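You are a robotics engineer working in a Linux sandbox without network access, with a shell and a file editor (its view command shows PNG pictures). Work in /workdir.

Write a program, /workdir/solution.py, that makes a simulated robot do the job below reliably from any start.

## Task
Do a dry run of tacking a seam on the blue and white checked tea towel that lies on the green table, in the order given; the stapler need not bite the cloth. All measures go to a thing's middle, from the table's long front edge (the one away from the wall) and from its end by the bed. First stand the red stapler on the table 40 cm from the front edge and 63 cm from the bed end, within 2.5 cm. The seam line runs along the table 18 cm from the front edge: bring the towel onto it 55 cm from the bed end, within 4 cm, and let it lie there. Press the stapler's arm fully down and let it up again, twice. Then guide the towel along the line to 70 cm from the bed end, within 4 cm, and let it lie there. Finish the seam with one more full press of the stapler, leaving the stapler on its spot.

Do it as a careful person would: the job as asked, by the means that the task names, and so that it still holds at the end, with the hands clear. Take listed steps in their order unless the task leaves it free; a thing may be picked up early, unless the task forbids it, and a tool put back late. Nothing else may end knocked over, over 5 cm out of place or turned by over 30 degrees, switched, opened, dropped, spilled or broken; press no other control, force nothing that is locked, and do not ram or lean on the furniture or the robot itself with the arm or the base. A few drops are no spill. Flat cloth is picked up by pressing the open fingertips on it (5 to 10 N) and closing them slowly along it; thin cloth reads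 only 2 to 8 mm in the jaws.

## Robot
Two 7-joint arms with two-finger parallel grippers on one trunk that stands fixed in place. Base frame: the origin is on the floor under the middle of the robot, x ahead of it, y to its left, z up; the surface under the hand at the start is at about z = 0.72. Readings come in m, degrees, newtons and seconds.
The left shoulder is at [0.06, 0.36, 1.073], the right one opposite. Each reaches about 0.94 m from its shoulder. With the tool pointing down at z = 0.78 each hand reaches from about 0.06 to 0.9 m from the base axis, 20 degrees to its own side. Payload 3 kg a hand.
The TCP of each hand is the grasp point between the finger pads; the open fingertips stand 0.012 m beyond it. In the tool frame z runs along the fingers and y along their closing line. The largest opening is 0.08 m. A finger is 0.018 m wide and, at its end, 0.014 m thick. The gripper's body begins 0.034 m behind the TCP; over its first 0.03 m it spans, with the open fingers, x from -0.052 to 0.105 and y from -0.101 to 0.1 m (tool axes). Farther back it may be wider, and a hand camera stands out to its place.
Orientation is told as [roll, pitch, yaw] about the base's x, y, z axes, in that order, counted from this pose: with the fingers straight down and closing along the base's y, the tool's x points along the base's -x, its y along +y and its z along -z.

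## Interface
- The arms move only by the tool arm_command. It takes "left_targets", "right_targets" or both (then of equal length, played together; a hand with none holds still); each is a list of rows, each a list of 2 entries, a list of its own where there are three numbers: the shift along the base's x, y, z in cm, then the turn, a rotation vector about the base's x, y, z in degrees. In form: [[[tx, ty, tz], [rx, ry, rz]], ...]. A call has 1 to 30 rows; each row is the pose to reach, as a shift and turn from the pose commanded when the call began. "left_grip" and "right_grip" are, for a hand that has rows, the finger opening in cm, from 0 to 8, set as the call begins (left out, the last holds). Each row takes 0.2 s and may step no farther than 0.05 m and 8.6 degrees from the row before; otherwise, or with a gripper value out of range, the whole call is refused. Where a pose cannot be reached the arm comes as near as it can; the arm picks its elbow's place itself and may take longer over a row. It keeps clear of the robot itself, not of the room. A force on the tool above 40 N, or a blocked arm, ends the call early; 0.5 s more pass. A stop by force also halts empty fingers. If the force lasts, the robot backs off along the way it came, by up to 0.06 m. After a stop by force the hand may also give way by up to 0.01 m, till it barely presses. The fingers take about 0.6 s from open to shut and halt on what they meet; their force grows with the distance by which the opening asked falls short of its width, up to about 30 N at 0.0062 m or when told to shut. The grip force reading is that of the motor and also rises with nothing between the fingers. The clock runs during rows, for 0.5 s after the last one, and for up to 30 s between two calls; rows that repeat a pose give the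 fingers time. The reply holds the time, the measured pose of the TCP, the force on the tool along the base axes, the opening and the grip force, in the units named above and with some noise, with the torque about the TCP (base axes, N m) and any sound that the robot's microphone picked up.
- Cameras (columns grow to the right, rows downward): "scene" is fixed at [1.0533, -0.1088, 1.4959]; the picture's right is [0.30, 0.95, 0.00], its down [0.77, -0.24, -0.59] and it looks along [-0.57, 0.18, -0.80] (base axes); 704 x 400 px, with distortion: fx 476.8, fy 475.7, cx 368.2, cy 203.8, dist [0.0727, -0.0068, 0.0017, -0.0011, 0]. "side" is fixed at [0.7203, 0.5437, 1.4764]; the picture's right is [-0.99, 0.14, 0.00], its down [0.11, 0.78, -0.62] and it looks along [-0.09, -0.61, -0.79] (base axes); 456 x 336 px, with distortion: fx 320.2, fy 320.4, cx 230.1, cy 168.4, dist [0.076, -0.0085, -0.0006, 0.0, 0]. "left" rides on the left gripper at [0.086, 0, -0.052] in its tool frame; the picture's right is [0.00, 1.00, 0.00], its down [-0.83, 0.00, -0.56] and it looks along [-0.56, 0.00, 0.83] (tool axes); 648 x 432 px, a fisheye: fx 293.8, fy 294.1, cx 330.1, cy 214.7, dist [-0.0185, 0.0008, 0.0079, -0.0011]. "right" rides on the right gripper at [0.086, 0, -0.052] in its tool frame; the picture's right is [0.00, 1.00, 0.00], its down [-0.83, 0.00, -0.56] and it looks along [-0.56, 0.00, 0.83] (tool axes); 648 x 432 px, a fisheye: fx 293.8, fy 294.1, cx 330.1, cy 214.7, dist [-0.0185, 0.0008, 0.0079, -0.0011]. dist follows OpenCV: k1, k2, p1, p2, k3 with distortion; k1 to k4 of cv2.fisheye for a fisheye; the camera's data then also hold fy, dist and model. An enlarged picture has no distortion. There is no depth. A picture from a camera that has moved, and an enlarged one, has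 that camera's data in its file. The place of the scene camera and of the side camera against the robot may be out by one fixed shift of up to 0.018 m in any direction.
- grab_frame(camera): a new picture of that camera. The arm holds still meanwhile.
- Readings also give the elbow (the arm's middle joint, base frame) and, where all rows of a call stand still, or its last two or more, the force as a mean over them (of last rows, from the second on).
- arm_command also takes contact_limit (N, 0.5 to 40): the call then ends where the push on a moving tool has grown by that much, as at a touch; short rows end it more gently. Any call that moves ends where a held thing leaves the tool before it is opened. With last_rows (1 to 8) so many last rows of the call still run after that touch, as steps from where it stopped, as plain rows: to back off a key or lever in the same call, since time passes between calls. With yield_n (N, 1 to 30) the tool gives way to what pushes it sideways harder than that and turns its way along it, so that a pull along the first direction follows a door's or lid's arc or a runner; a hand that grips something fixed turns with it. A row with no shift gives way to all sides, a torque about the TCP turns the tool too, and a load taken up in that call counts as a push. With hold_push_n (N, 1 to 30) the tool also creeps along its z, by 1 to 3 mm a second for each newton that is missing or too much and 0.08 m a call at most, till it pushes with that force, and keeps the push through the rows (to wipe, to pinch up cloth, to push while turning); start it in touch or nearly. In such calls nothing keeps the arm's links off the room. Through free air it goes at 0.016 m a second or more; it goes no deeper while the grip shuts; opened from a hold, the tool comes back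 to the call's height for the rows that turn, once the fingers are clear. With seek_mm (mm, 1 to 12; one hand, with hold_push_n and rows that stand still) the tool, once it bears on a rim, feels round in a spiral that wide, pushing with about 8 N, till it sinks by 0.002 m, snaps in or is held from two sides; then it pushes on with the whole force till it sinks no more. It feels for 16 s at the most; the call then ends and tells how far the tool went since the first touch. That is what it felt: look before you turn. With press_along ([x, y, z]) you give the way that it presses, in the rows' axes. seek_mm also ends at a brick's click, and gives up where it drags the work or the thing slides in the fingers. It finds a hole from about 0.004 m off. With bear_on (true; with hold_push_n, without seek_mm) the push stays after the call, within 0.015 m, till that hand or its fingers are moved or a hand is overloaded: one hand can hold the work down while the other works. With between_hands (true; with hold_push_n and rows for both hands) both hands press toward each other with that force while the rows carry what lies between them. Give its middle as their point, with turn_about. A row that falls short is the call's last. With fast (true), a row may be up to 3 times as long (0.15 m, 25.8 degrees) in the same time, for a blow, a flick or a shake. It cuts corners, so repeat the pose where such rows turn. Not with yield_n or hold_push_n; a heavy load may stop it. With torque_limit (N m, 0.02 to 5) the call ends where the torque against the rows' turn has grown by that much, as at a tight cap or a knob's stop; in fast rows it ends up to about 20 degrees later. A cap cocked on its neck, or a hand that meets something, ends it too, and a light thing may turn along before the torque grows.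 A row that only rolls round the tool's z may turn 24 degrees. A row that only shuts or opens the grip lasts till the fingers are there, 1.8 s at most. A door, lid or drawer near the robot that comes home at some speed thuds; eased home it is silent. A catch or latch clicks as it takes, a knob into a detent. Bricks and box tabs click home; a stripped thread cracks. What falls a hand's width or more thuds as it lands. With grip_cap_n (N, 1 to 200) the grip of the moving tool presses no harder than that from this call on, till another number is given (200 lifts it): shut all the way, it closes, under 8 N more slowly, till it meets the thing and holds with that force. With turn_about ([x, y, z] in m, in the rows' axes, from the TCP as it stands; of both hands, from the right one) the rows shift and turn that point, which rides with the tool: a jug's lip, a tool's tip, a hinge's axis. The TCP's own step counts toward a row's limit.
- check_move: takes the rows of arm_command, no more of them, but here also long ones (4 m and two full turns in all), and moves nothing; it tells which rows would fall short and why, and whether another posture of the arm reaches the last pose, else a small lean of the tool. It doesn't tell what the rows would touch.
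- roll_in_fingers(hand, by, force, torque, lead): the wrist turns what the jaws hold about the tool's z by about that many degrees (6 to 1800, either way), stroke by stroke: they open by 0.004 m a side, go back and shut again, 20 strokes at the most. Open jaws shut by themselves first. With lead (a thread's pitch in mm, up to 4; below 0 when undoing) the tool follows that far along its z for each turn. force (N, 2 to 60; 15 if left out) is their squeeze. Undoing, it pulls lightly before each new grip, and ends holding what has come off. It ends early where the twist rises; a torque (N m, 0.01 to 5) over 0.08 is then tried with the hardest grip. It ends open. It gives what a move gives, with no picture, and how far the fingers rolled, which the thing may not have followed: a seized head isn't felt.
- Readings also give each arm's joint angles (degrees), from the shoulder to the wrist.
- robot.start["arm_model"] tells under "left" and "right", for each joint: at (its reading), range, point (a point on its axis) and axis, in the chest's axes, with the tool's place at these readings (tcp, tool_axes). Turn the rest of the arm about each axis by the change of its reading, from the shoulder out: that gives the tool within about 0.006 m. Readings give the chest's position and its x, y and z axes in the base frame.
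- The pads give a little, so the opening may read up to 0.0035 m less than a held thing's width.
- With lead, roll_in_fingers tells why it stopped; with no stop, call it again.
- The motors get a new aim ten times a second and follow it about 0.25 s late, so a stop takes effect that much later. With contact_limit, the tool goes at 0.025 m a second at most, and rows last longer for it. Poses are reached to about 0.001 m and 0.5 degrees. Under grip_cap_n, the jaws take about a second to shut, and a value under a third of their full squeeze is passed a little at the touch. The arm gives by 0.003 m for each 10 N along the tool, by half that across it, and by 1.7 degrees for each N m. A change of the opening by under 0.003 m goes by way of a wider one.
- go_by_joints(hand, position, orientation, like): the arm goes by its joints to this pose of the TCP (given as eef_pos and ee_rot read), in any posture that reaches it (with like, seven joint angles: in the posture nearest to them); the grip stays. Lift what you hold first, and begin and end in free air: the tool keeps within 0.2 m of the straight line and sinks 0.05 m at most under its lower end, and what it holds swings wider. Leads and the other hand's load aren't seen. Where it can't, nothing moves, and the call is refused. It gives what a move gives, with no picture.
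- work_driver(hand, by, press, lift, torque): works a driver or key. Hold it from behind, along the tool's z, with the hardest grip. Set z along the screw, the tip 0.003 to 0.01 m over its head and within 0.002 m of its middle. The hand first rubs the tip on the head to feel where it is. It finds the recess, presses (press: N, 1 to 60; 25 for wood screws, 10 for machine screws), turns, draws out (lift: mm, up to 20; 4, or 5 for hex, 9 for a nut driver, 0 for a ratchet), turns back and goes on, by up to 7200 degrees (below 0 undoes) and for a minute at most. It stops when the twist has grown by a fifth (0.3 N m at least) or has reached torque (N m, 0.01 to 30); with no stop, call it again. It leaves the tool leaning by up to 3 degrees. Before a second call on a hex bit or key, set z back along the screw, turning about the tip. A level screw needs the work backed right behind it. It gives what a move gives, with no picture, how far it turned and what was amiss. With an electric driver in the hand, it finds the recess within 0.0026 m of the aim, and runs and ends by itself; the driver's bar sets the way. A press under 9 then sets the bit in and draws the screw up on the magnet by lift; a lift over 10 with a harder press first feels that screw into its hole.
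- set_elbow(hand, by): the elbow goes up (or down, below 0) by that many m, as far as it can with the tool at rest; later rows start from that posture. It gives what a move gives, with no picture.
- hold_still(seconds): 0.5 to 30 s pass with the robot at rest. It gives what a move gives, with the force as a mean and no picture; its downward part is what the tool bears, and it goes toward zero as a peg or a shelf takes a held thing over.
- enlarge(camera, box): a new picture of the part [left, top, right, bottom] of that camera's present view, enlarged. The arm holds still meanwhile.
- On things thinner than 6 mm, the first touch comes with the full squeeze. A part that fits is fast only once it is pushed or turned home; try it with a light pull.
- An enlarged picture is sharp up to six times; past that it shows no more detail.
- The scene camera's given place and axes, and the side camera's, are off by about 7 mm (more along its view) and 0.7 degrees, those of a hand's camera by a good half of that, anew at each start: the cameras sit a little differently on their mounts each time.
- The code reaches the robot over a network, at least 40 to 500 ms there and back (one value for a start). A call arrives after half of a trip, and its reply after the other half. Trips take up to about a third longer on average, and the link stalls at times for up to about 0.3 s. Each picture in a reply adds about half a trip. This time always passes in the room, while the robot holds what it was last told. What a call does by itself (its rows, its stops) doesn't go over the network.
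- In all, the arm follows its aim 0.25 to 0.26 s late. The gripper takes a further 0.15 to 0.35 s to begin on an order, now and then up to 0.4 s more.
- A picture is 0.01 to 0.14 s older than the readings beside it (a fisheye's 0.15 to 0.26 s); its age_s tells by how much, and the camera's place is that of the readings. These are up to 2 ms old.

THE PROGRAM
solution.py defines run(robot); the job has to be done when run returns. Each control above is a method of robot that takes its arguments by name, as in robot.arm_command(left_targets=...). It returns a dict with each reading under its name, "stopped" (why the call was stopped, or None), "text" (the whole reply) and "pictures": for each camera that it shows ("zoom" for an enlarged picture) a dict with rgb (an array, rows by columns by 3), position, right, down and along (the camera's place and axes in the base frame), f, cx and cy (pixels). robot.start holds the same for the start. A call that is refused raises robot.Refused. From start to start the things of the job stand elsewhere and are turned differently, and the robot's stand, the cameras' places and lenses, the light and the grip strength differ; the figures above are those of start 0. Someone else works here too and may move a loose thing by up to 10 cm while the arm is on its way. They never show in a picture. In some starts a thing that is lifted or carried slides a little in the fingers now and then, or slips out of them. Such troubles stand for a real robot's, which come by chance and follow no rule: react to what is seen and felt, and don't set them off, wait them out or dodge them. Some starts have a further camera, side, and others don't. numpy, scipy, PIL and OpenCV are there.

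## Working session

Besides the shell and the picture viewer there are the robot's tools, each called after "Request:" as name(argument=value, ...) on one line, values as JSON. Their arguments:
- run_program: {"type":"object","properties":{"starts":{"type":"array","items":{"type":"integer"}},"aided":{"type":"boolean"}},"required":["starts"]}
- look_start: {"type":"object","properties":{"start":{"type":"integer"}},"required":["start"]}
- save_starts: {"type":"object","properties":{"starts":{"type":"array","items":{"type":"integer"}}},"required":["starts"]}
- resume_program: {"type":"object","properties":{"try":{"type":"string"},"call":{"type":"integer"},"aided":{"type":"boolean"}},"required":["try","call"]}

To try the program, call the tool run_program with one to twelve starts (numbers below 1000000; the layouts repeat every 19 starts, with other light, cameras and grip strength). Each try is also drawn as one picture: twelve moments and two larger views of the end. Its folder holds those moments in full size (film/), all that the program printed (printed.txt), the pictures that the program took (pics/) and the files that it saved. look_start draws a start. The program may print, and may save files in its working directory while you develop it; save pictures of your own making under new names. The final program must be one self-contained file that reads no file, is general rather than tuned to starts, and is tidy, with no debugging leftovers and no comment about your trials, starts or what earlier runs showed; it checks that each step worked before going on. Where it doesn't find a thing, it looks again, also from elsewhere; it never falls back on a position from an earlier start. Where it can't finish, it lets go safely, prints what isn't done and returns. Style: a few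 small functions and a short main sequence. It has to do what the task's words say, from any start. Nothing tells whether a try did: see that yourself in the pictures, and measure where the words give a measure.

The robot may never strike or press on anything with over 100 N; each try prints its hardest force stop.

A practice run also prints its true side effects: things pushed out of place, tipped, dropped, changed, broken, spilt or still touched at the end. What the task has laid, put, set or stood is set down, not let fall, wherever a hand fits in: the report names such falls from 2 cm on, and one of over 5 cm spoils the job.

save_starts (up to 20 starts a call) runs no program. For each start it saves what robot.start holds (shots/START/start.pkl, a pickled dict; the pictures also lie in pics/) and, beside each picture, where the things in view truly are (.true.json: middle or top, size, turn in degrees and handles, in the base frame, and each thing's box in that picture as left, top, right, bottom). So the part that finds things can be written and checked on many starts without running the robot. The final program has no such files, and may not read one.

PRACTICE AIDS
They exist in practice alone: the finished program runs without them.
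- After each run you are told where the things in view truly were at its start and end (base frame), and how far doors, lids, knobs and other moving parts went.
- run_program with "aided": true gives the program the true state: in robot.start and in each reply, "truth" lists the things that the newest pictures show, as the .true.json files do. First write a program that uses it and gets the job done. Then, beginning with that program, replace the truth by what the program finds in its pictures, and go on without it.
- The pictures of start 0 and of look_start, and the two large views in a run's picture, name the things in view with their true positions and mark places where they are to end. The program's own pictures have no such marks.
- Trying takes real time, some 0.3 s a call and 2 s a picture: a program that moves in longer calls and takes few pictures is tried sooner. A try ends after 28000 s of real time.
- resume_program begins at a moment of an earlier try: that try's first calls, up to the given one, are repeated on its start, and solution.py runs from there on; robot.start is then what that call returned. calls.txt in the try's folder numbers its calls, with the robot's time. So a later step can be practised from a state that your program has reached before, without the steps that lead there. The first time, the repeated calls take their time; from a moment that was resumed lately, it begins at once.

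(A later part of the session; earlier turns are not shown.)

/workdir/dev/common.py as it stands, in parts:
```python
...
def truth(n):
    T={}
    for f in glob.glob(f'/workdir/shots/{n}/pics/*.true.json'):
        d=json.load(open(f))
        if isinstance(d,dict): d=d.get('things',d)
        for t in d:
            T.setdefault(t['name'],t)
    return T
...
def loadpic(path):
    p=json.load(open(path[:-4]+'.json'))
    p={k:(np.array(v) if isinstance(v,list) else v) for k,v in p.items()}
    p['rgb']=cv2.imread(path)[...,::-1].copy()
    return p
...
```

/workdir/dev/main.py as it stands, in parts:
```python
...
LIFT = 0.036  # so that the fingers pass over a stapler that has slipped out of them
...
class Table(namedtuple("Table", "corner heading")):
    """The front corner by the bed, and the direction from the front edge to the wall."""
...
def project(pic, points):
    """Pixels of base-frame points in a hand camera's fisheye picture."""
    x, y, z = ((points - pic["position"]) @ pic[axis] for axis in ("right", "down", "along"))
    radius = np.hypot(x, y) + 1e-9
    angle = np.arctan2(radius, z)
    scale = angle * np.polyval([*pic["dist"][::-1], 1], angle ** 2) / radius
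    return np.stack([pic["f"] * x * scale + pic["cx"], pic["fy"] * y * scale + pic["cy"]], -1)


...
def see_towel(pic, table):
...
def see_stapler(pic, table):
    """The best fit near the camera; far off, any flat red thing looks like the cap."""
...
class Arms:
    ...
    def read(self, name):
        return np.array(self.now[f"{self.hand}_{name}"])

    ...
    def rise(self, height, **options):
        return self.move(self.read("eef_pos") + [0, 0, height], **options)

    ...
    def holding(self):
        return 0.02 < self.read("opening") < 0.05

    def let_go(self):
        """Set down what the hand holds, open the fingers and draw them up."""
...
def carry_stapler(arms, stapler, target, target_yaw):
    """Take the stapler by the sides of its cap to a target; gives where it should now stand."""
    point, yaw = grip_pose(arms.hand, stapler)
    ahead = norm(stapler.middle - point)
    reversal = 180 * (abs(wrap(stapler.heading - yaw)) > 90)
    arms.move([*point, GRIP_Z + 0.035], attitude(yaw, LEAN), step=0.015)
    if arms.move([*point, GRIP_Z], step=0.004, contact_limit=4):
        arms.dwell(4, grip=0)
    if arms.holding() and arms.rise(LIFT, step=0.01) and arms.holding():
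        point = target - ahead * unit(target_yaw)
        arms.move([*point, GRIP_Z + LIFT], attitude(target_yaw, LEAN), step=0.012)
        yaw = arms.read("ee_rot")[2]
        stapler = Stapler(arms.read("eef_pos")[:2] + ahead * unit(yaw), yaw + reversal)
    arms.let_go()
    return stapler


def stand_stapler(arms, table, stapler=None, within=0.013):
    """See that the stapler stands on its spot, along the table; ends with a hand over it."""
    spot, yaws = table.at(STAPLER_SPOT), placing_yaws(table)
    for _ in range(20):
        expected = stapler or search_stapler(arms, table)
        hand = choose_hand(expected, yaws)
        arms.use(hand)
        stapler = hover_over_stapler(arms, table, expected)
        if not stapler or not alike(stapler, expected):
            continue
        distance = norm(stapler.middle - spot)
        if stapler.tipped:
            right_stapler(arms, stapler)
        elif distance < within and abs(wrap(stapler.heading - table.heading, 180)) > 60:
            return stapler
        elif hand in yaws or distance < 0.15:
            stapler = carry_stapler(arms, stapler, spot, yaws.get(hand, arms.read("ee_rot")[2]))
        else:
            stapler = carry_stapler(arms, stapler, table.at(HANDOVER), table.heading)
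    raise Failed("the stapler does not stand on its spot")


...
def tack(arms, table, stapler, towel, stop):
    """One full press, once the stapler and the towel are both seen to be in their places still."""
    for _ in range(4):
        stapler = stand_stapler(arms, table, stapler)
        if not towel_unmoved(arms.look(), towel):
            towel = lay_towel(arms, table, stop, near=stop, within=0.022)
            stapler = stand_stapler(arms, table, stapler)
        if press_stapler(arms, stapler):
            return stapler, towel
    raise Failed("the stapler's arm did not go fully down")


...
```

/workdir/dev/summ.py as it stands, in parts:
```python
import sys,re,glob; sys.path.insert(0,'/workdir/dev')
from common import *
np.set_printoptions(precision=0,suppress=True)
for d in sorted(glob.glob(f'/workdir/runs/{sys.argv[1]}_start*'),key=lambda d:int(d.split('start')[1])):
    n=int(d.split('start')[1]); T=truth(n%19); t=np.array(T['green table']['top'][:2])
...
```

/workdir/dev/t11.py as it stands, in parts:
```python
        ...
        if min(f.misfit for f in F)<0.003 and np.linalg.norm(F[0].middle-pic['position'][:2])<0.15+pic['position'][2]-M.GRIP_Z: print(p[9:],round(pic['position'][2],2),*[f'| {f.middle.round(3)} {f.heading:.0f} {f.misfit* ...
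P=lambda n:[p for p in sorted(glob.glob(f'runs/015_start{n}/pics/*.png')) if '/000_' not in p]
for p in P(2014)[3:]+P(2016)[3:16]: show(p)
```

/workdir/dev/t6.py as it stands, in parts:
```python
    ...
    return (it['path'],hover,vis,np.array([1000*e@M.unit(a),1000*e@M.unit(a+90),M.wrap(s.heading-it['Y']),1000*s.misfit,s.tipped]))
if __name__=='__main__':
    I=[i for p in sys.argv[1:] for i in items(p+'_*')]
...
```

Request:
run_program(starts=[3000,3001,3002,3003,3004,3005,3006,3007,3008,3009])

```text
start 3000: the program ran to its end; ended at 186 s after 87 calls; force stops 0; side effects: none; picture: runs/023_start3000/film.png
truly, at the start (base frame, m): stapler middle [0.705, 0.115, 0.736], turned 0.0 degrees; green table top [0.767, 0.085, 0.72], turned -90.0 degrees; tea towel middle [0.61, 0.392, 0.723], its own corners [[0.443, 0.506, 0.721], [0.445, 0.501, 0.723], [0.452, 0.502, 0.724], [0.456, 0.502, 0.726]], 26% lying open; stapler arm middle [0.706, 0.115, 0.761], turned to -0.0 degrees (shut 0.0, open 9.0); index card middle [0.715, -0.125, 0.72], turned -88.0 degrees; ink pad middle [0.8, -0.275, 0.728], turned -90.0 degrees; index card middle [0.808, -0.13, 0.72], turned -94.0 degrees; rubber stamp middle [0.885, -0.135, 0.759], turned -82.0 degrees
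truly, at the end (base frame, m): stapler middle [0.807, 0.074, 0.736], turned -85.0 degrees; green table top [0.767, 0.085, 0.72], turned -90.0 degrees; tea towel middle [0.58, 0.008, 0.723], its own corners [[0.413, 0.121, 0.721], [0.415, 0.116, 0.723], [0.421, 0.118, 0.724], [0.426, 0.118, 0.726]], 27% lying open; stapler arm middle [0.807, 0.073, 0.761], turned to -0.0 degrees (shut 0.0, open 9.0)
truly, parts that move: stapler arm turns from 0 (shut) to 9 (open) degrees: -0 at the start, -0 to 9 on the way, -0 at the end; front half of issue eighteen turns from 0 (shut) to 178 (open) degrees: -0 at the start, -0 to -0 on the way, -0 at the end; front half of issue sixteen turns from 0 (shut) to 178 (open) degrees: -0 at the start, -0 to -0 on the way, -0 at the end; front half of issue seventeen turns from 0 (shut) to 178 (open) degrees: -0 at the start, -0 to -0 on the way, -0 at the end; front half of issue fifteen turns from 0 (shut) to 178 (open) degrees: -0 at the start, -0 to -0 on the way, -0 at the end; front half of issue fourteen turns from 0 (shut) to 178 (open) degrees: -0 at the start, -0 to -0 on the way, -0 at the end

start 3001: the program ran to its end; ended at 166 s after 90 calls; force stops 0; side effects: none; picture: runs/023_start3001/film.png
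truly, at the start (base frame, m): stapler middle [0.45, -0.091, 0.736], turned 0.0 degrees; green table top [0.667, 0.135, 0.72], turned -90.0 degrees; tea towel middle [0.51, 0.442, 0.723], its own corners [[0.343, 0.556, 0.721], [0.345, 0.551, 0.723], [0.352, 0.552, 0.724], [0.356, 0.552, 0.726]], 26% lying open; stapler arm middle [0.451, -0.091, 0.761], turned to -0.0 degrees (shut 0.0, open 9.0); index card middle [0.615, -0.215, 0.72], turned -88.0 degrees; index card middle [0.708, -0.22, 0.72], turned -94.0 degrees; rubber stamp middle [0.785, -0.225, 0.759], turned -82.0 degrees; ink pad middle [0.7, -0.365, 0.728], turned -90.0 degrees; plastic basket middle [0.915, -0.275, 0.769], turned -88.0 degrees; front half of issue eighteen middle [0.9, 0.295, 0.724], turned to -0.0 degrees (shut 0.0, open 178.0); magazine middle [0.9, 0.295, 0.721], turned -87.0 degrees
truly, at the end (base frame, m): stapler middle [0.709, 0.124, 0.736], turned 85.0 degrees; green table top [0.667, 0.135, 0.72], turned -90.0 degrees; tea towel middle [0.479, 0.056, 0.723], its own corners [[0.313, 0.172, 0.721], [0.315, 0.168, 0.723], [0.322, 0.169, 0.724], [0.327, 0.168, 0.726]], 26% lying open; stapler arm middle [0.709, 0.125, 0.761], turned to -0.0 degrees (shut 0.0, open 9.0)
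truly, parts that move: stapler arm turns from 0 (shut) to 9 (open) degrees: -0 at the start, -0 to 9 on the way, -0 at the end; front half of issue eighteen turns from 0 (shut) to 178 (open) degrees: -0 at the start, -0 to -0 on the way, -0 at the end; front half of issue sixteen turns from 0 (shut) to 178 (open) degrees: -0 at the start, -0 to -0 on the way, -0 at the end; front half of issue seventeen turns from 0 (shut) to 178 (open) degrees: -0 at the start, -0 to -0 on the way, -0 at the end; front half of issue fifteen turns from 0 (shut) to 178 (open) degrees: -0 at the start, -0 to -0 on the way, -0 at the end; front half of issue fourteen turns from 0 (shut) to 178 (open) degrees: -0 at the start, -0 to -0 on the way, -0 at the end

start 3002: the program ran to its end; ended at 181 s after 99 calls; force stops 0; side effects: none; picture: runs/023_start3002/film.png
truly, at the start (base frame, m): stapler middle [0.708, -0.157, 0.736], turned 0.0 degrees; green table top [0.767, 0.035, 0.72], turned -90.0 degrees; tea towel middle [0.61, 0.342, 0.723], its own corners [[0.443, 0.456, 0.721], [0.445, 0.451, 0.723], [0.452, 0.452, 0.724], [0.456, 0.452, 0.726]], 26% lying open; stapler arm middle [0.709, -0.157, 0.761], turned to -0.0 degrees (shut 0.0, open 9.0); index card middle [0.715, -0.274, 0.72], turned -88.0 degrees; ink pad middle [0.8, -0.424, 0.728], turned -90.0 degrees; index card middle [0.808, -0.279, 0.72], turned -94.0 degrees; rubber stamp middle [0.885, -0.284, 0.759], turned -82.0 degrees
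truly, at the end (base frame, m): stapler middle [0.799, 0.016, 0.736], turned -78.0 degrees; green table top [0.767, 0.035, 0.72], turned -90.0 degrees; tea towel middle [0.582, -0.045, 0.723], its own corners [[0.415, 0.067, 0.721], [0.417, 0.062, 0.723], [0.423, 0.063, 0.724], [0.428, 0.063, 0.726]], 26% lying open; stapler arm middle [0.8, 0.015, 0.761], turned to -0.0 degrees (shut 0.0, open 9.0)
truly, parts that move: stapler arm turns from 0 (shut) to 9 (open) degrees: -0 at the start, -0 to 9 on the way, -0 at the end; front half of issue eighteen turns from 0 (shut) to 178 (open) degrees: -0 at the start, -0 to -0 on the way, -0 at the end; front half of issue sixteen turns from 0 (shut) to 178 (open) degrees: -0 at the start, -0 to -0 on the way, -0 at the end; front half of issue seventeen turns from 0 (shut) to 178 (open) degrees: -0 at the start, -0 to -0 on the way, -0 at the end; front half of issue fifteen turns from 0 (shut) to 178 (open) degrees: -0 at the start, -0 to -0 on the way, -0 at the end; front half of issue fourteen turns from 0 (shut) to 178 (open) degrees: -0 at the start, -0 to -0 on the way, -0 at the end

start 3003: the program ran to its end; ended at 182 s after 96 calls; force stops 0; side effects: none; picture: runs/023_start3003/film.png
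truly, at the start (base frame, m): stapler middle [0.459, -0.118, 0.736], turned 0.0 degrees; green table top [0.716, 0.036, 0.72], turned -90.0 degrees; tea towel middle [0.56, 0.342, 0.723], its own corners [[0.393, 0.456, 0.721], [0.395, 0.451, 0.723], [0.402, 0.452, 0.724], [0.406, 0.452, 0.726]], 26% lying open; stapler arm middle [0.46, -0.118, 0.761], turned to -0.0 degrees (shut 0.0, open 9.0); index card middle [0.565, -0.36, 0.72], turned -88.0 degrees; index card middle [0.658, -0.365, 0.72], turned -94.0 degrees; rubber stamp middle [0.735, -0.37, 0.759], turned -82.0 degrees; ink pad middle [0.65, -0.51, 0.728], turned -90.0 degrees
truly, at the end (base frame, m): stapler middle [0.756, 0.025, 0.736], turned 85.0 degrees; green table top [0.716, 0.036, 0.72], turned -90.0 degrees; tea towel middle [0.529, -0.046, 0.723], its own corners [[0.364, 0.069, 0.721], [0.365, 0.065, 0.723], [0.372, 0.066, 0.724], [0.377, 0.066, 0.726]], 26% lying open; stapler arm middle [0.756, 0.027, 0.761], turned to -0.0 degrees (shut 0.0, open 9.0); index card middle [0.565, -0.36, 0.72], turned -88.0 degrees; ink pad middle [0.65, -0.51, 0.728], turned -90.0 degrees
truly, parts that move: stapler arm turns from 0 (shut) to 9 (open) degrees: -0 at the start, -0 to 9 on the way, -0 at the end; front half of issue eighteen turns from 0 (shut) to 178 (open) degrees: -0 at the start, -0 to -0 on the way, -0 at the end; front half of issue sixteen turns from 0 (shut) to 178 (open) degrees: -0 at the start, -0 to -0 on the way, -0 at the end; front half of issue seventeen turns from 0 (shut) to 178 (open) degrees: -0 at the start, -0 to -0 on the way, -0 at the end; front half of issue fifteen turns from 0 (shut) to 178 (open) degrees: -0 at the start, -0 to -0 on the way, -0 at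 the end; front half of issue fourteen turns from 0 (shut) to 178 (open) degrees: -0 at the start, -0 to -0 on the way, -0 at the end

start 3004: the program ran to its end; ended at 148 s after 84 calls; force stops 0; side effects: none; picture: runs/023_start3004/film.png
truly, at the start (base frame, m): stapler middle [0.54, -0.118, 0.736], turned 0.0 degrees; green table top [0.717, 0.135, 0.72], turned -90.0 degrees; tea towel middle [0.56, 0.442, 0.723], its own corners [[0.393, 0.556, 0.721], [0.395, 0.551, 0.723], [0.402, 0.552, 0.724], [0.406, 0.552, 0.726]], 26% lying open; stapler arm middle [0.541, -0.118, 0.761], turned to -0.0 degrees (shut 0.0, open 9.0); index card middle [0.704, -0.26, 0.72], turned -88.0 degrees; index card middle [0.797, -0.265, 0.72], turned -94.0 degrees; ink pad middle [0.789, -0.41, 0.728], turned -90.0 degrees
truly, at the end (base frame, m): stapler middle [0.758, 0.122, 0.736], turned -86.0 degrees; green table top [0.717, 0.135, 0.72], turned -90.0 degrees; tea towel middle [0.526, 0.055, 0.723], its own corners [[0.359, 0.168, 0.721], [0.361, 0.163, 0.723], [0.368, 0.164, 0.724], [0.373, 0.164, 0.726]], 26% lying open; stapler arm middle [0.758, 0.121, 0.761], turned to -0.0 degrees (shut 0.0, open 9.0)
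truly, parts that move: stapler arm turns from 0 (shut) to 9 (open) degrees: -0 at the start, -0 to 9 on the way, -0 at the end; front half of issue eighteen turns from 0 (shut) to 178 (open) degrees: -0 at the start, -0 to -0 on the way, -0 at the end; front half of issue sixteen turns from 0 (shut) to 178 (open) degrees: -0 at the start, -0 to -0 on the way, -0 at the end; front half of issue seventeen turns from 0 (shut) to 178 (open) degrees: -0 at the start, -0 to -0 on the way, -0 at the end; front half of issue fifteen turns from 0 (shut) to 178 (open) degrees: -0 at the start, -0 to -0 on the way, -0 at the end; front half of issue fourteen turns from 0 (shut) to 178 (open) degrees: -0 at the start, -0 to -0 on the way, -0 at the end

start 3005: the program ran to its end; ended at 177 s after 105 calls; force stops 0; side effects: none; picture: runs/023_start3005/film.png
truly, at the start (base frame, m): stapler middle [0.487, 0.014, 0.736], turned 0.0 degrees; green table top [0.767, 0.136, 0.72], turned -90.0 degrees; tea towel middle [0.61, 0.442, 0.723], its own corners [[0.443, 0.556, 0.721], [0.445, 0.551, 0.723], [0.452, 0.552, 0.724], [0.456, 0.552, 0.726]], 26% lying open; stapler arm middle [0.488, 0.014, 0.761], turned to -0.0 degrees (shut 0.0, open 9.0); index card middle [0.715, -0.128, 0.72], turned -88.0 degrees; index card middle [0.808, -0.133, 0.72], turned -94.0 degrees; ink pad middle [0.8, -0.278, 0.728], turned -90.0 degrees; rubber stamp middle [0.885, -0.138, 0.759], turned -82.0 degrees; plastic basket middle [1.015, -0.188, 0.769], turned -88.0 degrees
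truly, at the end (base frame, m): stapler middle [0.803, 0.116, 0.736], turned -85.0 degrees; green table top [0.767, 0.136, 0.72], turned -90.0 degrees; tea towel middle [0.577, 0.053, 0.723], its own corners [[0.411, 0.168, 0.721], [0.413, 0.163, 0.723], [0.419, 0.164, 0.724], [0.424, 0.164, 0.726]], 27% lying open; stapler arm middle [0.803, 0.115, 0.761], turned to -0.0 degrees (shut 0.0, open 9.0)
truly, parts that move: stapler arm turns from 0 (shut) to 9 (open) degrees: -0 at the start, -0 to 9 on the way, -0 at the end; front half of issue eighteen turns from 0 (shut) to 178 (open) degrees: -0 at the start, -0 to -0 on the way, -0 at the end; front half of issue sixteen turns from 0 (shut) to 178 (open) degrees: -0 at the start, -0 to -0 on the way, -0 at the end; front half of issue seventeen turns from 0 (shut) to 178 (open) degrees: -0 at the start, -0 to -0 on the way, -0 at the end; front half of issue fifteen turns from 0 (shut) to 178 (open) degrees: -0 at the start, -0 to -0 on the way, -0 at the end; front half of issue fourteen turns from 0 (shut) to 178 (open) degrees: -0 at the start, -0 to -0 on the way, -0 at the end

start 3006: the program ran to its end; ended at 205 s after 109 calls; force stops 0; side effects: none; picture: runs/023_start3006/film.png
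truly, at the start (base frame, m): stapler middle [0.551, -0.131, 0.736], turned 0.0 degrees; green table top [0.767, 0.085, 0.72], turned -90.0 degrees; tea towel middle [0.61, 0.392, 0.723], its own corners [[0.443, 0.506, 0.721], [0.445, 0.501, 0.723], [0.452, 0.502, 0.724], [0.456, 0.502, 0.726]], 26% lying open; stapler arm middle [0.552, -0.131, 0.761], turned to -0.0 degrees (shut 0.0, open 9.0); index card middle [0.612, -0.31, 0.72], turned -88.0 degrees; index card middle [0.705, -0.315, 0.72], turned -94.0 degrees; rubber stamp middle [0.782, -0.32, 0.759], turned -82.0 degrees; ink pad middle [0.697, -0.46, 0.728], turned -90.0 degrees; plastic basket middle [0.912, -0.37, 0.769], turned -88.0 degrees
truly, at the end (base frame, m): stapler middle [0.801, 0.066, 0.736], turned -86.0 degrees; green table top [0.767, 0.085, 0.72], turned -90.0 degrees; tea towel middle [0.578, 0.004, 0.723], its own corners [[0.411, 0.118, 0.721], [0.413, 0.114, 0.723], [0.42, 0.115, 0.724], [0.425, 0.115, 0.726]], 26% lying open; stapler arm middle [0.801, 0.064, 0.761], turned to -0.0 degrees (shut 0.0, open 9.0)
truly, parts that move: stapler arm turns from 0 (shut) to 9 (open) degrees: -0 at the start, -0 to 9 on the way, -0 at the end; front half of issue eighteen turns from 0 (shut) to 178 (open) degrees: -0 at the start, -0 to -0 on the way, -0 at the end; front half of issue sixteen turns from 0 (shut) to 178 (open) degrees: -0 at the start, -0 to -0 on the way, -0 at the end; front half of issue seventeen turns from 0 (shut) to 178 (open) degrees: -0 at the start, -0 to -0 on the way, -0 at the end; front half of issue fifteen turns from 0 (shut) to 178 (open) degrees: -0 at the start, -0 to -0 on the way, -0 at the end; front half of issue fourteen turns from 0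 (shut) to 178 (open) degrees: -0 at the start, -0 to -0 on the way, -0 at the end

start 3007: the program ran to its end; ended at 219 s after 105 calls; force stops 0; side effects: none; picture: runs/023_start3007/film.png
truly, at the start (base frame, m): stapler middle [0.626, -0.134, 0.736], turned 0.0 degrees; green table top [0.717, 0.085, 0.72], turned -90.0 degrees; tea towel middle [0.56, 0.392, 0.723], its own corners [[0.393, 0.506, 0.721], [0.395, 0.501, 0.723], [0.402, 0.502, 0.724], [0.406, 0.502, 0.726]], 26% lying open; stapler arm middle [0.627, -0.134, 0.761], turned to -0.0 degrees (shut 0.0, open 9.0); index card middle [0.557, -0.31, 0.72], turned -88.0 degrees; index card middle [0.65, -0.315, 0.72], turned -94.0 degrees; rubber stamp middle [0.727, -0.32, 0.759], turned -82.0 degrees; ink pad middle [0.642, -0.46, 0.728], turned -90.0 degrees; plastic basket middle [0.857, -0.37, 0.769], turned -88.0 degrees
truly, at the end (base frame, m): stapler middle [0.757, 0.077, 0.736], turned 85.0 degrees; green table top [0.717, 0.085, 0.72], turned -90.0 degrees; tea towel middle [0.525, 0.004, 0.723], its own corners [[0.36, 0.119, 0.721], [0.362, 0.115, 0.723], [0.368, 0.116, 0.724], [0.373, 0.116, 0.726]], 26% lying open; stapler arm middle [0.757, 0.078, 0.761], turned to -0.0 degrees (shut 0.0, open 9.0); ink pad middle [0.642, -0.46, 0.728], turned -90.0 degrees; index card middle [0.557, -0.31, 0.72], turned -88.0 degrees
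truly, parts that move: stapler arm turns from 0 (shut) to 9 (open) degrees: -0 at the start, -0 to 9 on the way, -0 at the end; front half of issue eighteen turns from 0 (shut) to 178 (open) degrees: -0 at the start, -0 to -0 on the way, -0 at the end; front half of issue sixteen turns from 0 (shut) to 178 (open) degrees: -0 at the start, -0 to -0 on the way, -0 at the end; front half of issue seventeen turns from 0 (shut) to 178 (open) degrees: -0 at the start, -0 to -0 on the way, -0 at the end; front half of issue fifteen turns from 0 (shut) to 178 (open) degrees: -0 at the start, -0 to -0 on the way, -0 at the end; front half of issue fourteen turns from 0 (shut) to 178 (open) degrees: -0 at the start, -0 to -0 on the way, -0 at the end

start 3008: the program ran to its end; ended at 178 s after 93 calls; force stops 0; side effects: none; picture: runs/023_start3008/film.png
truly, at the start (base frame, m): stapler middle [0.539, -0.472, 0.736], turned 0.0 degrees; green table top [0.667, 0.036, 0.72], turned -90.0 degrees; tea towel middle [0.51, 0.342, 0.723], its own corners [[0.343, 0.456, 0.721], [0.345, 0.451, 0.723], [0.352, 0.452, 0.724], [0.356, 0.452, 0.726]], 26% lying open; stapler arm middle [0.54, -0.472, 0.761], turned to -0.0 degrees (shut 0.0, open 9.0); index card middle [0.663, -0.36, 0.72], turned -88.0 degrees; index card middle [0.756, -0.365, 0.72], turned -94.0 degrees; ink pad middle [0.748, -0.51, 0.728], turned -90.0 degrees
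truly, at the end (base frame, m): stapler middle [0.704, 0.02, 0.736], turned 86.0 degrees; green table top [0.667, 0.036, 0.72], turned -90.0 degrees; tea towel middle [0.479, -0.044, 0.723], its own corners [[0.314, 0.072, 0.721], [0.316, 0.067, 0.723], [0.322, 0.068, 0.724], [0.327, 0.068, 0.726]], 26% lying open; stapler arm middle [0.704, 0.022, 0.761], turned to -0.0 degrees (shut 0.0, open 9.0)
truly, parts that move: stapler arm turns from 0 (shut) to 9 (open) degrees: -0 at the start, -0 to 9 on the way, -0 at the end; front half of issue eighteen turns from 0 (shut) to 178 (open) degrees: -0 at the start, -0 to -0 on the way, -0 at the end; front half of issue sixteen turns from 0 (shut) to 178 (open) degrees: -0 at the start, -0 to -0 on the way, -0 at the end; front half of issue seventeen turns from 0 (shut) to 178 (open) degrees: -0 at the start, -0 to -0 on the way, -0 at the end; front half of issue fifteen turns from 0 (shut) to 178 (open) degrees: -0 at the start, -0 to -0 on the way, -0 at the end; front half of issue fourteen turns from 0 (shut) to 178 (open) degrees: -0 at the start, -0 to -0 on the way, -0 at the end

start 3009: the program ran to its end; ended at 143 s after 85 calls; force stops 0; side effects: none; picture: runs/023_start3009/film.png
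truly, at the start (base frame, m): stapler middle [0.422, 0.011, 0.736], turned 0.0 degrees; green table top [0.717, 0.035, 0.72], turned -90.0 degrees; tea towel middle [0.56, 0.342, 0.723], its own corners [[0.393, 0.456, 0.721], [0.395, 0.451, 0.723], [0.402, 0.452, 0.724], [0.406, 0.452, 0.726]], 26% lying open; stapler arm middle [0.423, 0.011, 0.761], turned to -0.0 degrees (shut 0.0, open 9.0); index card middle [0.665, -0.27, 0.72], turned -88.0 degrees; index card middle [0.758, -0.275, 0.72], turned -94.0 degrees; rubber stamp middle [0.835, -0.28, 0.759], turned -82.0 degrees; ink pad middle [0.75, -0.42, 0.728], turned -90.0 degrees; plastic basket middle [0.965, -0.33, 0.769], turned -88.0 degrees
truly, at the end (base frame, m): stapler middle [0.756, 0.022, 0.736], turned -85.0 degrees; green table top [0.717, 0.035, 0.72], turned -90.0 degrees; tea towel middle [0.53, -0.044, 0.723], its own corners [[0.361, 0.067, 0.721], [0.363, 0.062, 0.723], [0.37, 0.064, 0.724], [0.375, 0.064, 0.726]], 26% lying open; stapler arm middle [0.756, 0.021, 0.761], turned to -0.0 degrees (shut 0.0, open 9.0)
truly, parts that move: stapler arm turns from 0 (shut) to 9 (open) degrees: -0 at the start, -0 to 9 on the way, -0 at the end; front half of issue eighteen turns from 0 (shut) to 178 (open) degrees: -0 at the start, -0 to -0 on the way, -0 at the end; front half of issue sixteen turns from 0 (shut) to 178 (open) degrees: -0 at the start, -0 to -0 on the way, -0 at the end; front half of issue seventeen turns from 0 (shut) to 178 (open) degrees: -0 at the start, -0 to -0 on the way, -0 at the end; front half of issue fifteen turns from 0 (shut) to 178 (open) degrees: -0 at the start, -0 to -0 on the way, -0 at the end; front half of issue fourteen turns from 0 (shut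) to 178 (open) degrees: -0 at the start, -0 to -0 on the way, -0 at the end
```

```bash
cd /workdir && for d in runs/023_start*; do echo "$d: $(cat $d/printed.txt | head -c 300)"; done; ls runs/023_start3006; head -c 2500 runs/023_start3006/calls.txt
```

```text
runs/023_start3000: 
runs/023_start3001: 
runs/023_start3002: 
runs/023_start3003: 
runs/023_start3004: 
runs/023_start3005: 
runs/023_start3006: 
runs/023_start3007: 
runs/023_start3008: 
runs/023_start3009: 
calls.txt
film
film.png
pics
printed.txt
solution.py
1 2.3 s arm_command
2 4.5 s arm_command
3 4.8 s grab_frame
4 7.5 s arm_command
5 7.8 s grab_frame
6 12.2 s arm_command
7 12.5 s grab_frame
8 15.9 s arm_command
9 18.5 s arm_command
10 18.8 s grab_frame
11 21.7 s arm_command
12 26.9 s arm_command
13 28.1 s arm_command
14 28.4 s grab_frame
15 30.7 s arm_command
16 33.3 s arm_command
17 35.5 s arm_command
18 37.1 s arm_command
19 39.7 s arm_command
20 41.5 s arm_command
21 42.9 s arm_command
22 44.1 s arm_command
23 44.4 s grab_frame
24 45.8 s arm_command
25 46.1 s grab_frame
26 47.8 s arm_command
27 50.4 s arm_command
28 52.6 s arm_command
29 54.1 s arm_command
30 59.6 s arm_command
31 61.6 s arm_command
32 63.0 s arm_command
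33 64.1 s arm_command
34 64.4 s grab_frame
35 66.0 s arm_command
36 66.3 s grab_frame
37 67.9 s arm_command
38 70.5 s arm_command
39 72.9 s arm_command
40 74.5 s arm_command
41 76.5 s arm_command
42 81.5 s arm_command
43 83.3 s arm_command
44 84.8 s arm_command
45 86.6 s arm_command
46 86.8 s grab_frame
47 88.3 s arm_command
48 91.5 s arm_command
49 91.8 s grab_frame
50 94.1 s arm_command
51 94.4 s grab_frame
52 98.7 s arm_command
53 100.1 s arm_command
54 100.4 s grab_frame
55 104.9 s arm_command
56 106.3 s arm_command
57 110.9 s arm_command
58 112.3 s arm_command
59 115.7 s arm_command
60 116.0 s grab_frame
61 119.3 s arm_command
62 120.5 s arm_command
63 120.8 s grab_frame
64 121.4 s grab_frame
65 123.5 s arm_command
66 124.7 s arm_command
67 127.7 s arm_command
68 128.0 s grab_frame
69 131.7 s arm_command
70 133.9 s arm_command
71 135.4 s arm_command
72 135.7 s grab_frame
73 136.2 s grab_frame
74 138.3 s arm_command
75 139.5 s arm_command
76 142.8 s arm_command
77 143.1 s grab_frame
78 146.8 s arm_command
79 149.0 s arm_command
80 150.4 s arm_command
81 154.2 s arm_command
82 154.4 s grab_frame
83 157.8 s arm_command
84 159.2 s arm_command
85 159.5 s grab_frame
86 164.0 s arm_command
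87 165.4 s arm_command
88 168.6 s arm_command
89 170.0 s arm_command
90 173.2 s arm_command
91 173.5 s grab_frame
92 177.1 s arm_command
93 178.5 s arm_command
94 178.7 s grab_frame
95 179.3 s grab_frame
96 181.2 s arm_command
97 182.4 s arm_command
98 185.7 s arm_command
99 186.0 s grab_frame
100 189.8 s arm_command
101 191.9 s arm_command
102 193.3 s arm_command
103 193.6 s grab_frame
104 195.2 s arm_command
105 198.4 s arm_command
106 198.7 s grab_frame
107 200.5 s arm_command
108 200.8 s grab_frame
109 204.5 s arm_command
```

View /workdir/runs/023_start3007/film.png

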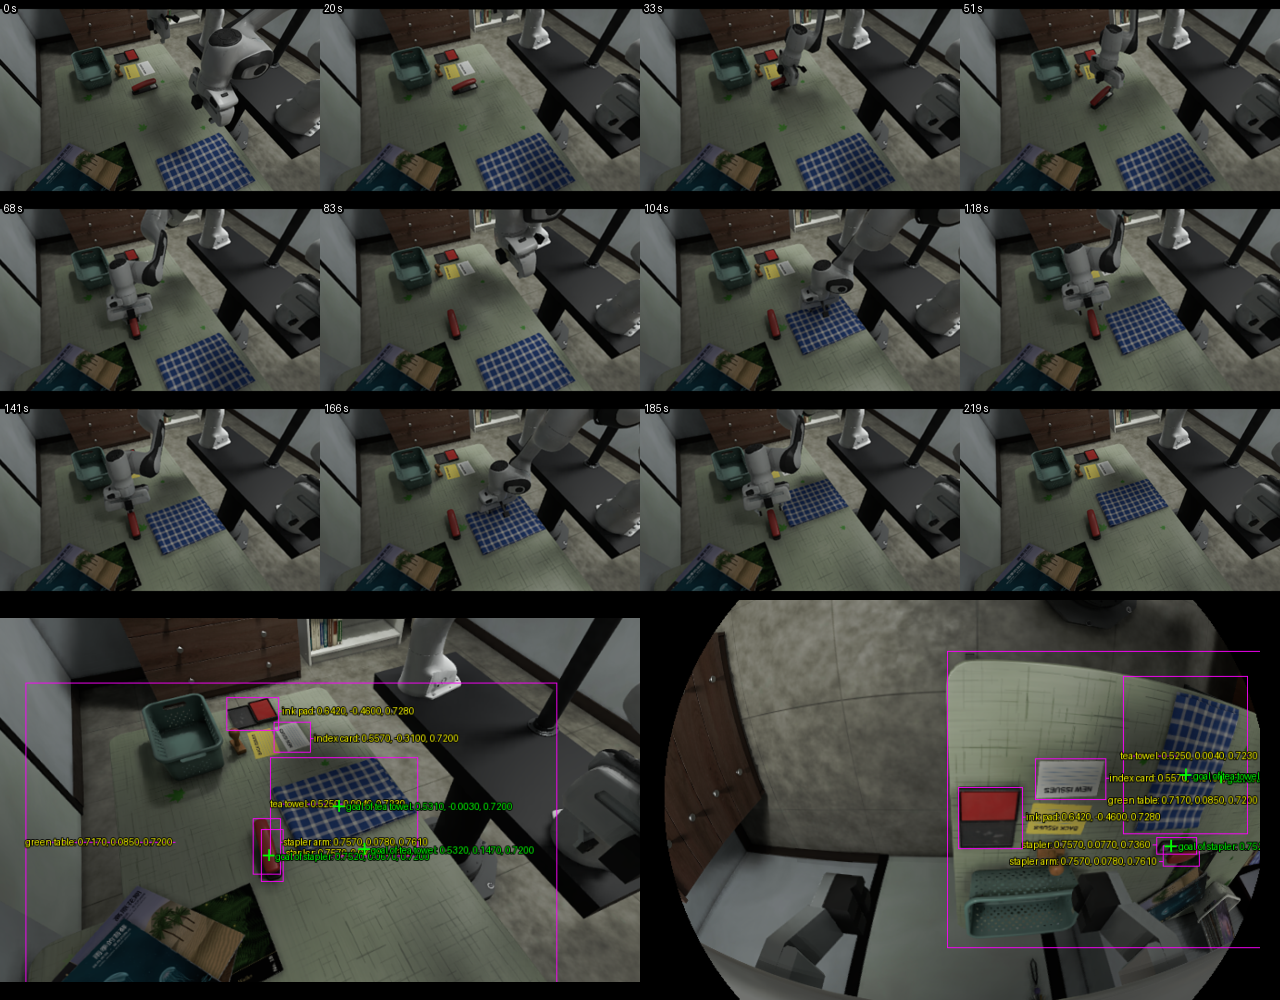

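```bash
cd /workdir && python - <<'E'
s=open('dev/main.py').read()
old='''    if arms.holding() and arms.rise(LIFT, step=0.01) and arms.holding():
'''
new='''    gripped = arms.holding()
    if gripped and arms.rise(LIFT, step=0.01) and arms.holding():
'''
assert old in s; s=s.replace(old,new)
old='''yaw + reversal)
    arms.let_go()
'''
new='''yaw + reversal)
    if not arms.holding():
        print("The stapler slipped out of the fingers." if gripped else "The grip missed.")
    arms.let_go()
'''
assert old in s; s=s.replace(old,new)
old='''        if stapler.tipped:
            right_stapler'''
new='''        if stapler.tipped:
            print("The stapler lies on its side.")
            right_stapler'''
assert old in s; s=s.replace(old,new)
old='''            return stapler, towel
    raise'''
new='''            return stapler, towel
        print("The press missed.")
    raise'''
assert old in s; s=s.replace(old,new)
open('dev/main.py','w').write(s)
E
cat > dev/verify.py <<'E'
"""Order of events in unaided tries, measured from their pictures against the true table."""
import sys,glob; sys.path.insert(0,'/workdir/dev')
from common import *
import main as M
from multiprocessing import Pool
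def one(d):
    n=int(d.split('start')[1]); t=np.array(truth(n%19)['green table']['top'][:2])
    gs,g1,g2=t+[.035,-.018],t+[-.185,.062],t+[-.1855,-.088]; T=M.Table(t+[-.365,.612],0); ev=[]
    for p in sorted(glob.glob(d+'/pics/*.png')):
        if '/000_' in p: continue
        pic=loadpic(p); z=pic['position'][2]; tilt=np.degrees(np.arccos(-pic['along'][2]))
        if z>1.1 and abs(tilt-44)<3:
            w=M.see_towel(pic,T)
            if w and w.whole:
                e=[1000*np.linalg.norm(w.middle-g) for g in(g1,g2)]; k=int(np.argmin(e)); ev.append(f'W{k+1}:{e[k]:.0f}')
        elif z<0.89 and abs(tilt-22)<3: ev.append('PRESS')
        elif z<0.89 and abs(tilt-14)<3:
            s=M.see_stapler(pic,T); x='S:none' if s is None else f'S:{1000*np.linalg.norm(s.middle-gs):.0f}'+'T'*abs(s.tipped)
            if not ev or ev[-1]!=x: ev.append(x)
    return f"{n} L{n%19} "+' '.join(ev)+' | '+open(d+'/printed.txt').read().replace('\n',' ')
if __name__=='__main__':
    D=sorted(glob.glob(f'/workdir/runs/{sys.argv[1]}_start*'))
    print('\n'.join(Pool(6).map(one,D)))
E
awk 'length>100' dev/main.py; python dev/verify.py 023
echo; grep -h "contact_limit': 3}" runs/022_*/log.txt | grep "o=0.03" | sed -e 's/.*p=\(\[[^]]*\]\).*F=\(\[[^]]*\]\).*/\1 \2/'
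```

```text
3000 L17  | 
3001 L18  | 
3002 L0  | 
3003 L1  | 
3004 L2  | 
3005 L3  | 
3006 L4  | 
3007 L5  | 
3008 L6  | 
3009 L7  | 

[0.7536, 0.0692, 0.7664] [-0.4, 0.0, -0.3]
[0.7031, 0.1166, 0.7666] [-0.7, 1.1, -0.6]
[0.7573, 0.0627, 0.7672] [0.8, 0.2, -1.0]
[0.5719, 0.0646, 0.7661] [-0.3, -0.8, -1.2]
[0.8024, 0.0742, 0.7654] [-0.2, -0.1, 0.4]
[0.7509, 0.066, 0.7659] [0.5, 0.5, 0.4]
[0.8051, 0.0723, 0.7668] [-0.4, -0.2, -1.0]
[0.7052, 0.1199, 0.765] [0.5, -1.2, -0.2]
[0.7052, 0.1189, 0.7663] [0.6, -0.2, -1.2]
[0.7527, 0.0746, 0.7662] [1.0, -0.4, 0.3]
[0.5747, 0.0137, 0.7659] [-1.2, -0.6, -0.9]
[0.8044, 0.0247, 0.7661] [-0.8, 0.4, -1.6]
[0.7534, 0.1161, 0.7664] [-0.5, -1.0, -0.6]
```

```bash
cd /workdir && ls runs/023_start3007/pics | head -20; ls runs/023_start3007/pics | wc -l; ls runs/022_start127/pics | wc -l; f=$(ls runs/023_start3007/pics/*.json | tail -3 | head -1); cat $f | head -c 700
```

```text
000_left.json
000_left.png
000_right.json
000_right.png
000_scene.json
000_scene.png
000_side.json
000_side.png
003_left.json
003_left.png
006_left.json
006_left.png
009_left.json
009_left.png
013_right.json
013_right.png
016_right.json
016_right.png
028_right.json
028_right.png
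64
68
{"position": [0.7442, -0.0481, 0.8394], "right": [-0.9963, 0.0859, 0.0017], "down": [0.0518, 0.5839, 0.8102], "along": [0.0687, 0.8072, -0.5862], "f": 293.8, "cx": 330.1, "cy": 214.7, "fy": 294.1, "dist": [-0.0185, 0.0008, 0.0079, -0.0011], "model": "fisheye", "age_s": 0.2}
```

```bash
cd /workdir && sed -i 's/abs(tilt-44)<3/abs(tilt-24)<3/; s/abs(tilt-22)<3/abs(tilt-46)<3/; s/abs(tilt-14)<3/abs(tilt-54)<3/' dev/verify.py && python dev/verify.py 023
```

```text
3000 L17 S:107 S:9 W1:241 W1:242 W1:6 S:8 PRESS S:8 PRESS W1:7 W2:7 S:9 PRESS S:9 W2:7 | 
3001 L18 S:330 S:8 W1:242 W1:243 W1:5 S:8 S:7 PRESS S:8 PRESS W1:7 W2:5 S:8 PRESS S:8 W2:5 | 
3002 L0 S:200 S:231 S:4 W1:236 W1:240 W1:11 S:5 PRESS S:4 PRESS W1:14 W2:9 S:4 S:5 PRESS S:4 W2:9 | 
3003 L1 S:320 S:330 S:5 W1:236 W1:243 W1:6 S:5 PRESS S:5 PRESS W1:4 W2:4 S:5 PRESS S:5 W2:3 | 
3004 L2 S:314 S:9 W1:244 W1:246 W1:7 S:9 PRESS S:9 PRESS W1:7 W2:5 S:9 PRESS S:11 W2:6 | 
3005 L3 S:336 S:6 W1:246 W1:245 W1:12 S:5 S:27 S:54 S:50 S:4 S:3 PRESS S:4 PRESS W1:12 W2:8 S:2 S:3 PRESS S:4 W2:8 | 
3006 L4 S:322 S:281 S:275 S:83 S:67 S:3 W1:245 W1:244 W1:8 S:2 PRESS S:1 S:2 PRESS W1:8 W2:10 S:3 PRESS S:3 W2:9 | 
3007 L5 S:240 S:none S:163 S:4 W1:244 W1:241 W1:6 S:4 PRESS S:4 PRESS W1:6 W2:5 S:4 PRESS S:4 W2:4 | 
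3008 L6 S:518 S:5 W1:239 W1:245 W1:5 S:7 PRESS S:7 PRESS W1:4 W2:9 S:6 S:5 PRESS S:5 W2:8 | 
3009 L7 S:329 S:9 W1:239 W1:239 W1:7 S:8 PRESS S:8 PRESS W1:7 W2:4 S:8 S:7 PRESS S:8 W2:5 | 
```

```bash
cd /workdir && cp dev/main.py solution.py && cp dev/main.py dev/main_v4.py && python -c "import solution" && sed -n 400,450p solution.py
```

```text
    return min(SIDE, key=drawbacks)


def hover_over_stapler(arms, table, stapler):
    """Line the open hand up just above where the stapler was, and see it from there."""
    yaw = outward(arms.hand, stapler.middle, stapler.heading)
    arms.travel([*(stapler.middle - 0.02 * unit(yaw)), GRIP_Z + 0.055], attitude(yaw, LEAN))
    return see_stapler(arms.look(), table)


def alike(stapler, other):
    """Whether two sightings agree; the ends of a tipped stapler cannot be told apart."""
    turn = wrap(stapler.heading - other.heading, 180 if stapler.tipped else 360)
    return (norm(stapler.middle - other.middle) < 0.02 and abs(turn) < 10
            and abs(stapler.tipped) == abs(other.tipped))


def right_stapler(arms, stapler):
    """Roll a tipped stapler upright: bear on the upturned edge of its base and draw it outward."""
    yaw = outward(arms.hand, stapler.middle, stapler.heading)
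    to_base = unit(stapler.heading - 97 * stapler.tipped)
    edge = stapler.middle + 0.03 * to_base
    arms.move([*edge, TABLE_Z + 0.085], attitude(yaw, 12), step=0.01, grip=0)
    arms.dwell(2)
    if not arms.rise(-0.045, step=0.002, contact_limit=3):
        arms.dwell(3, hold_push_n=8)
        arms.move(arms.read("eef_pos") + [*(0.05 * to_base), 0], step=0.005, hold_push_n=8)
    arms.rise(TABLE_Z + 0.1 - arms.read("eef_pos")[2], step=0.015)


def carry_stapler(arms, stapler, target, target_yaw):
    """Take the stapler by the sides of its cap to a target; gives where it should now stand."""
    point, yaw = grip_pose(arms.hand, stapler)
    ahead = norm(stapler.middle - point)
    reversal = 180 * (abs(wrap(stapler.heading - yaw)) > 90)
    arms.move([*point, GRIP_Z + 0.035], attitude(yaw, LEAN), step=0.015)
    if arms.move([*point, GRIP_Z], step=0.004, contact_limit=4):
        arms.dwell(4, grip=0)
    gripped = arms.holding()
    if gripped and arms.rise(LIFT, step=0.01) and arms.holding():
        point = target - ahead * unit(target_yaw)
        arms.move([*point, GRIP_Z + LIFT], attitude(target_yaw, LEAN), step=0.012)
        yaw = arms.read("ee_rot")[2]
        stapler = Stapler(arms.read("eef_pos")[:2] + ahead * unit(yaw), yaw + reversal)
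    if not arms.holding():
        print("The stapler slipped out of the fingers." if gripped else "The grip missed.")
    arms.let_go()
    return stapler


def stand_stapler(arms, table, stapler=None, within=0.013):
```

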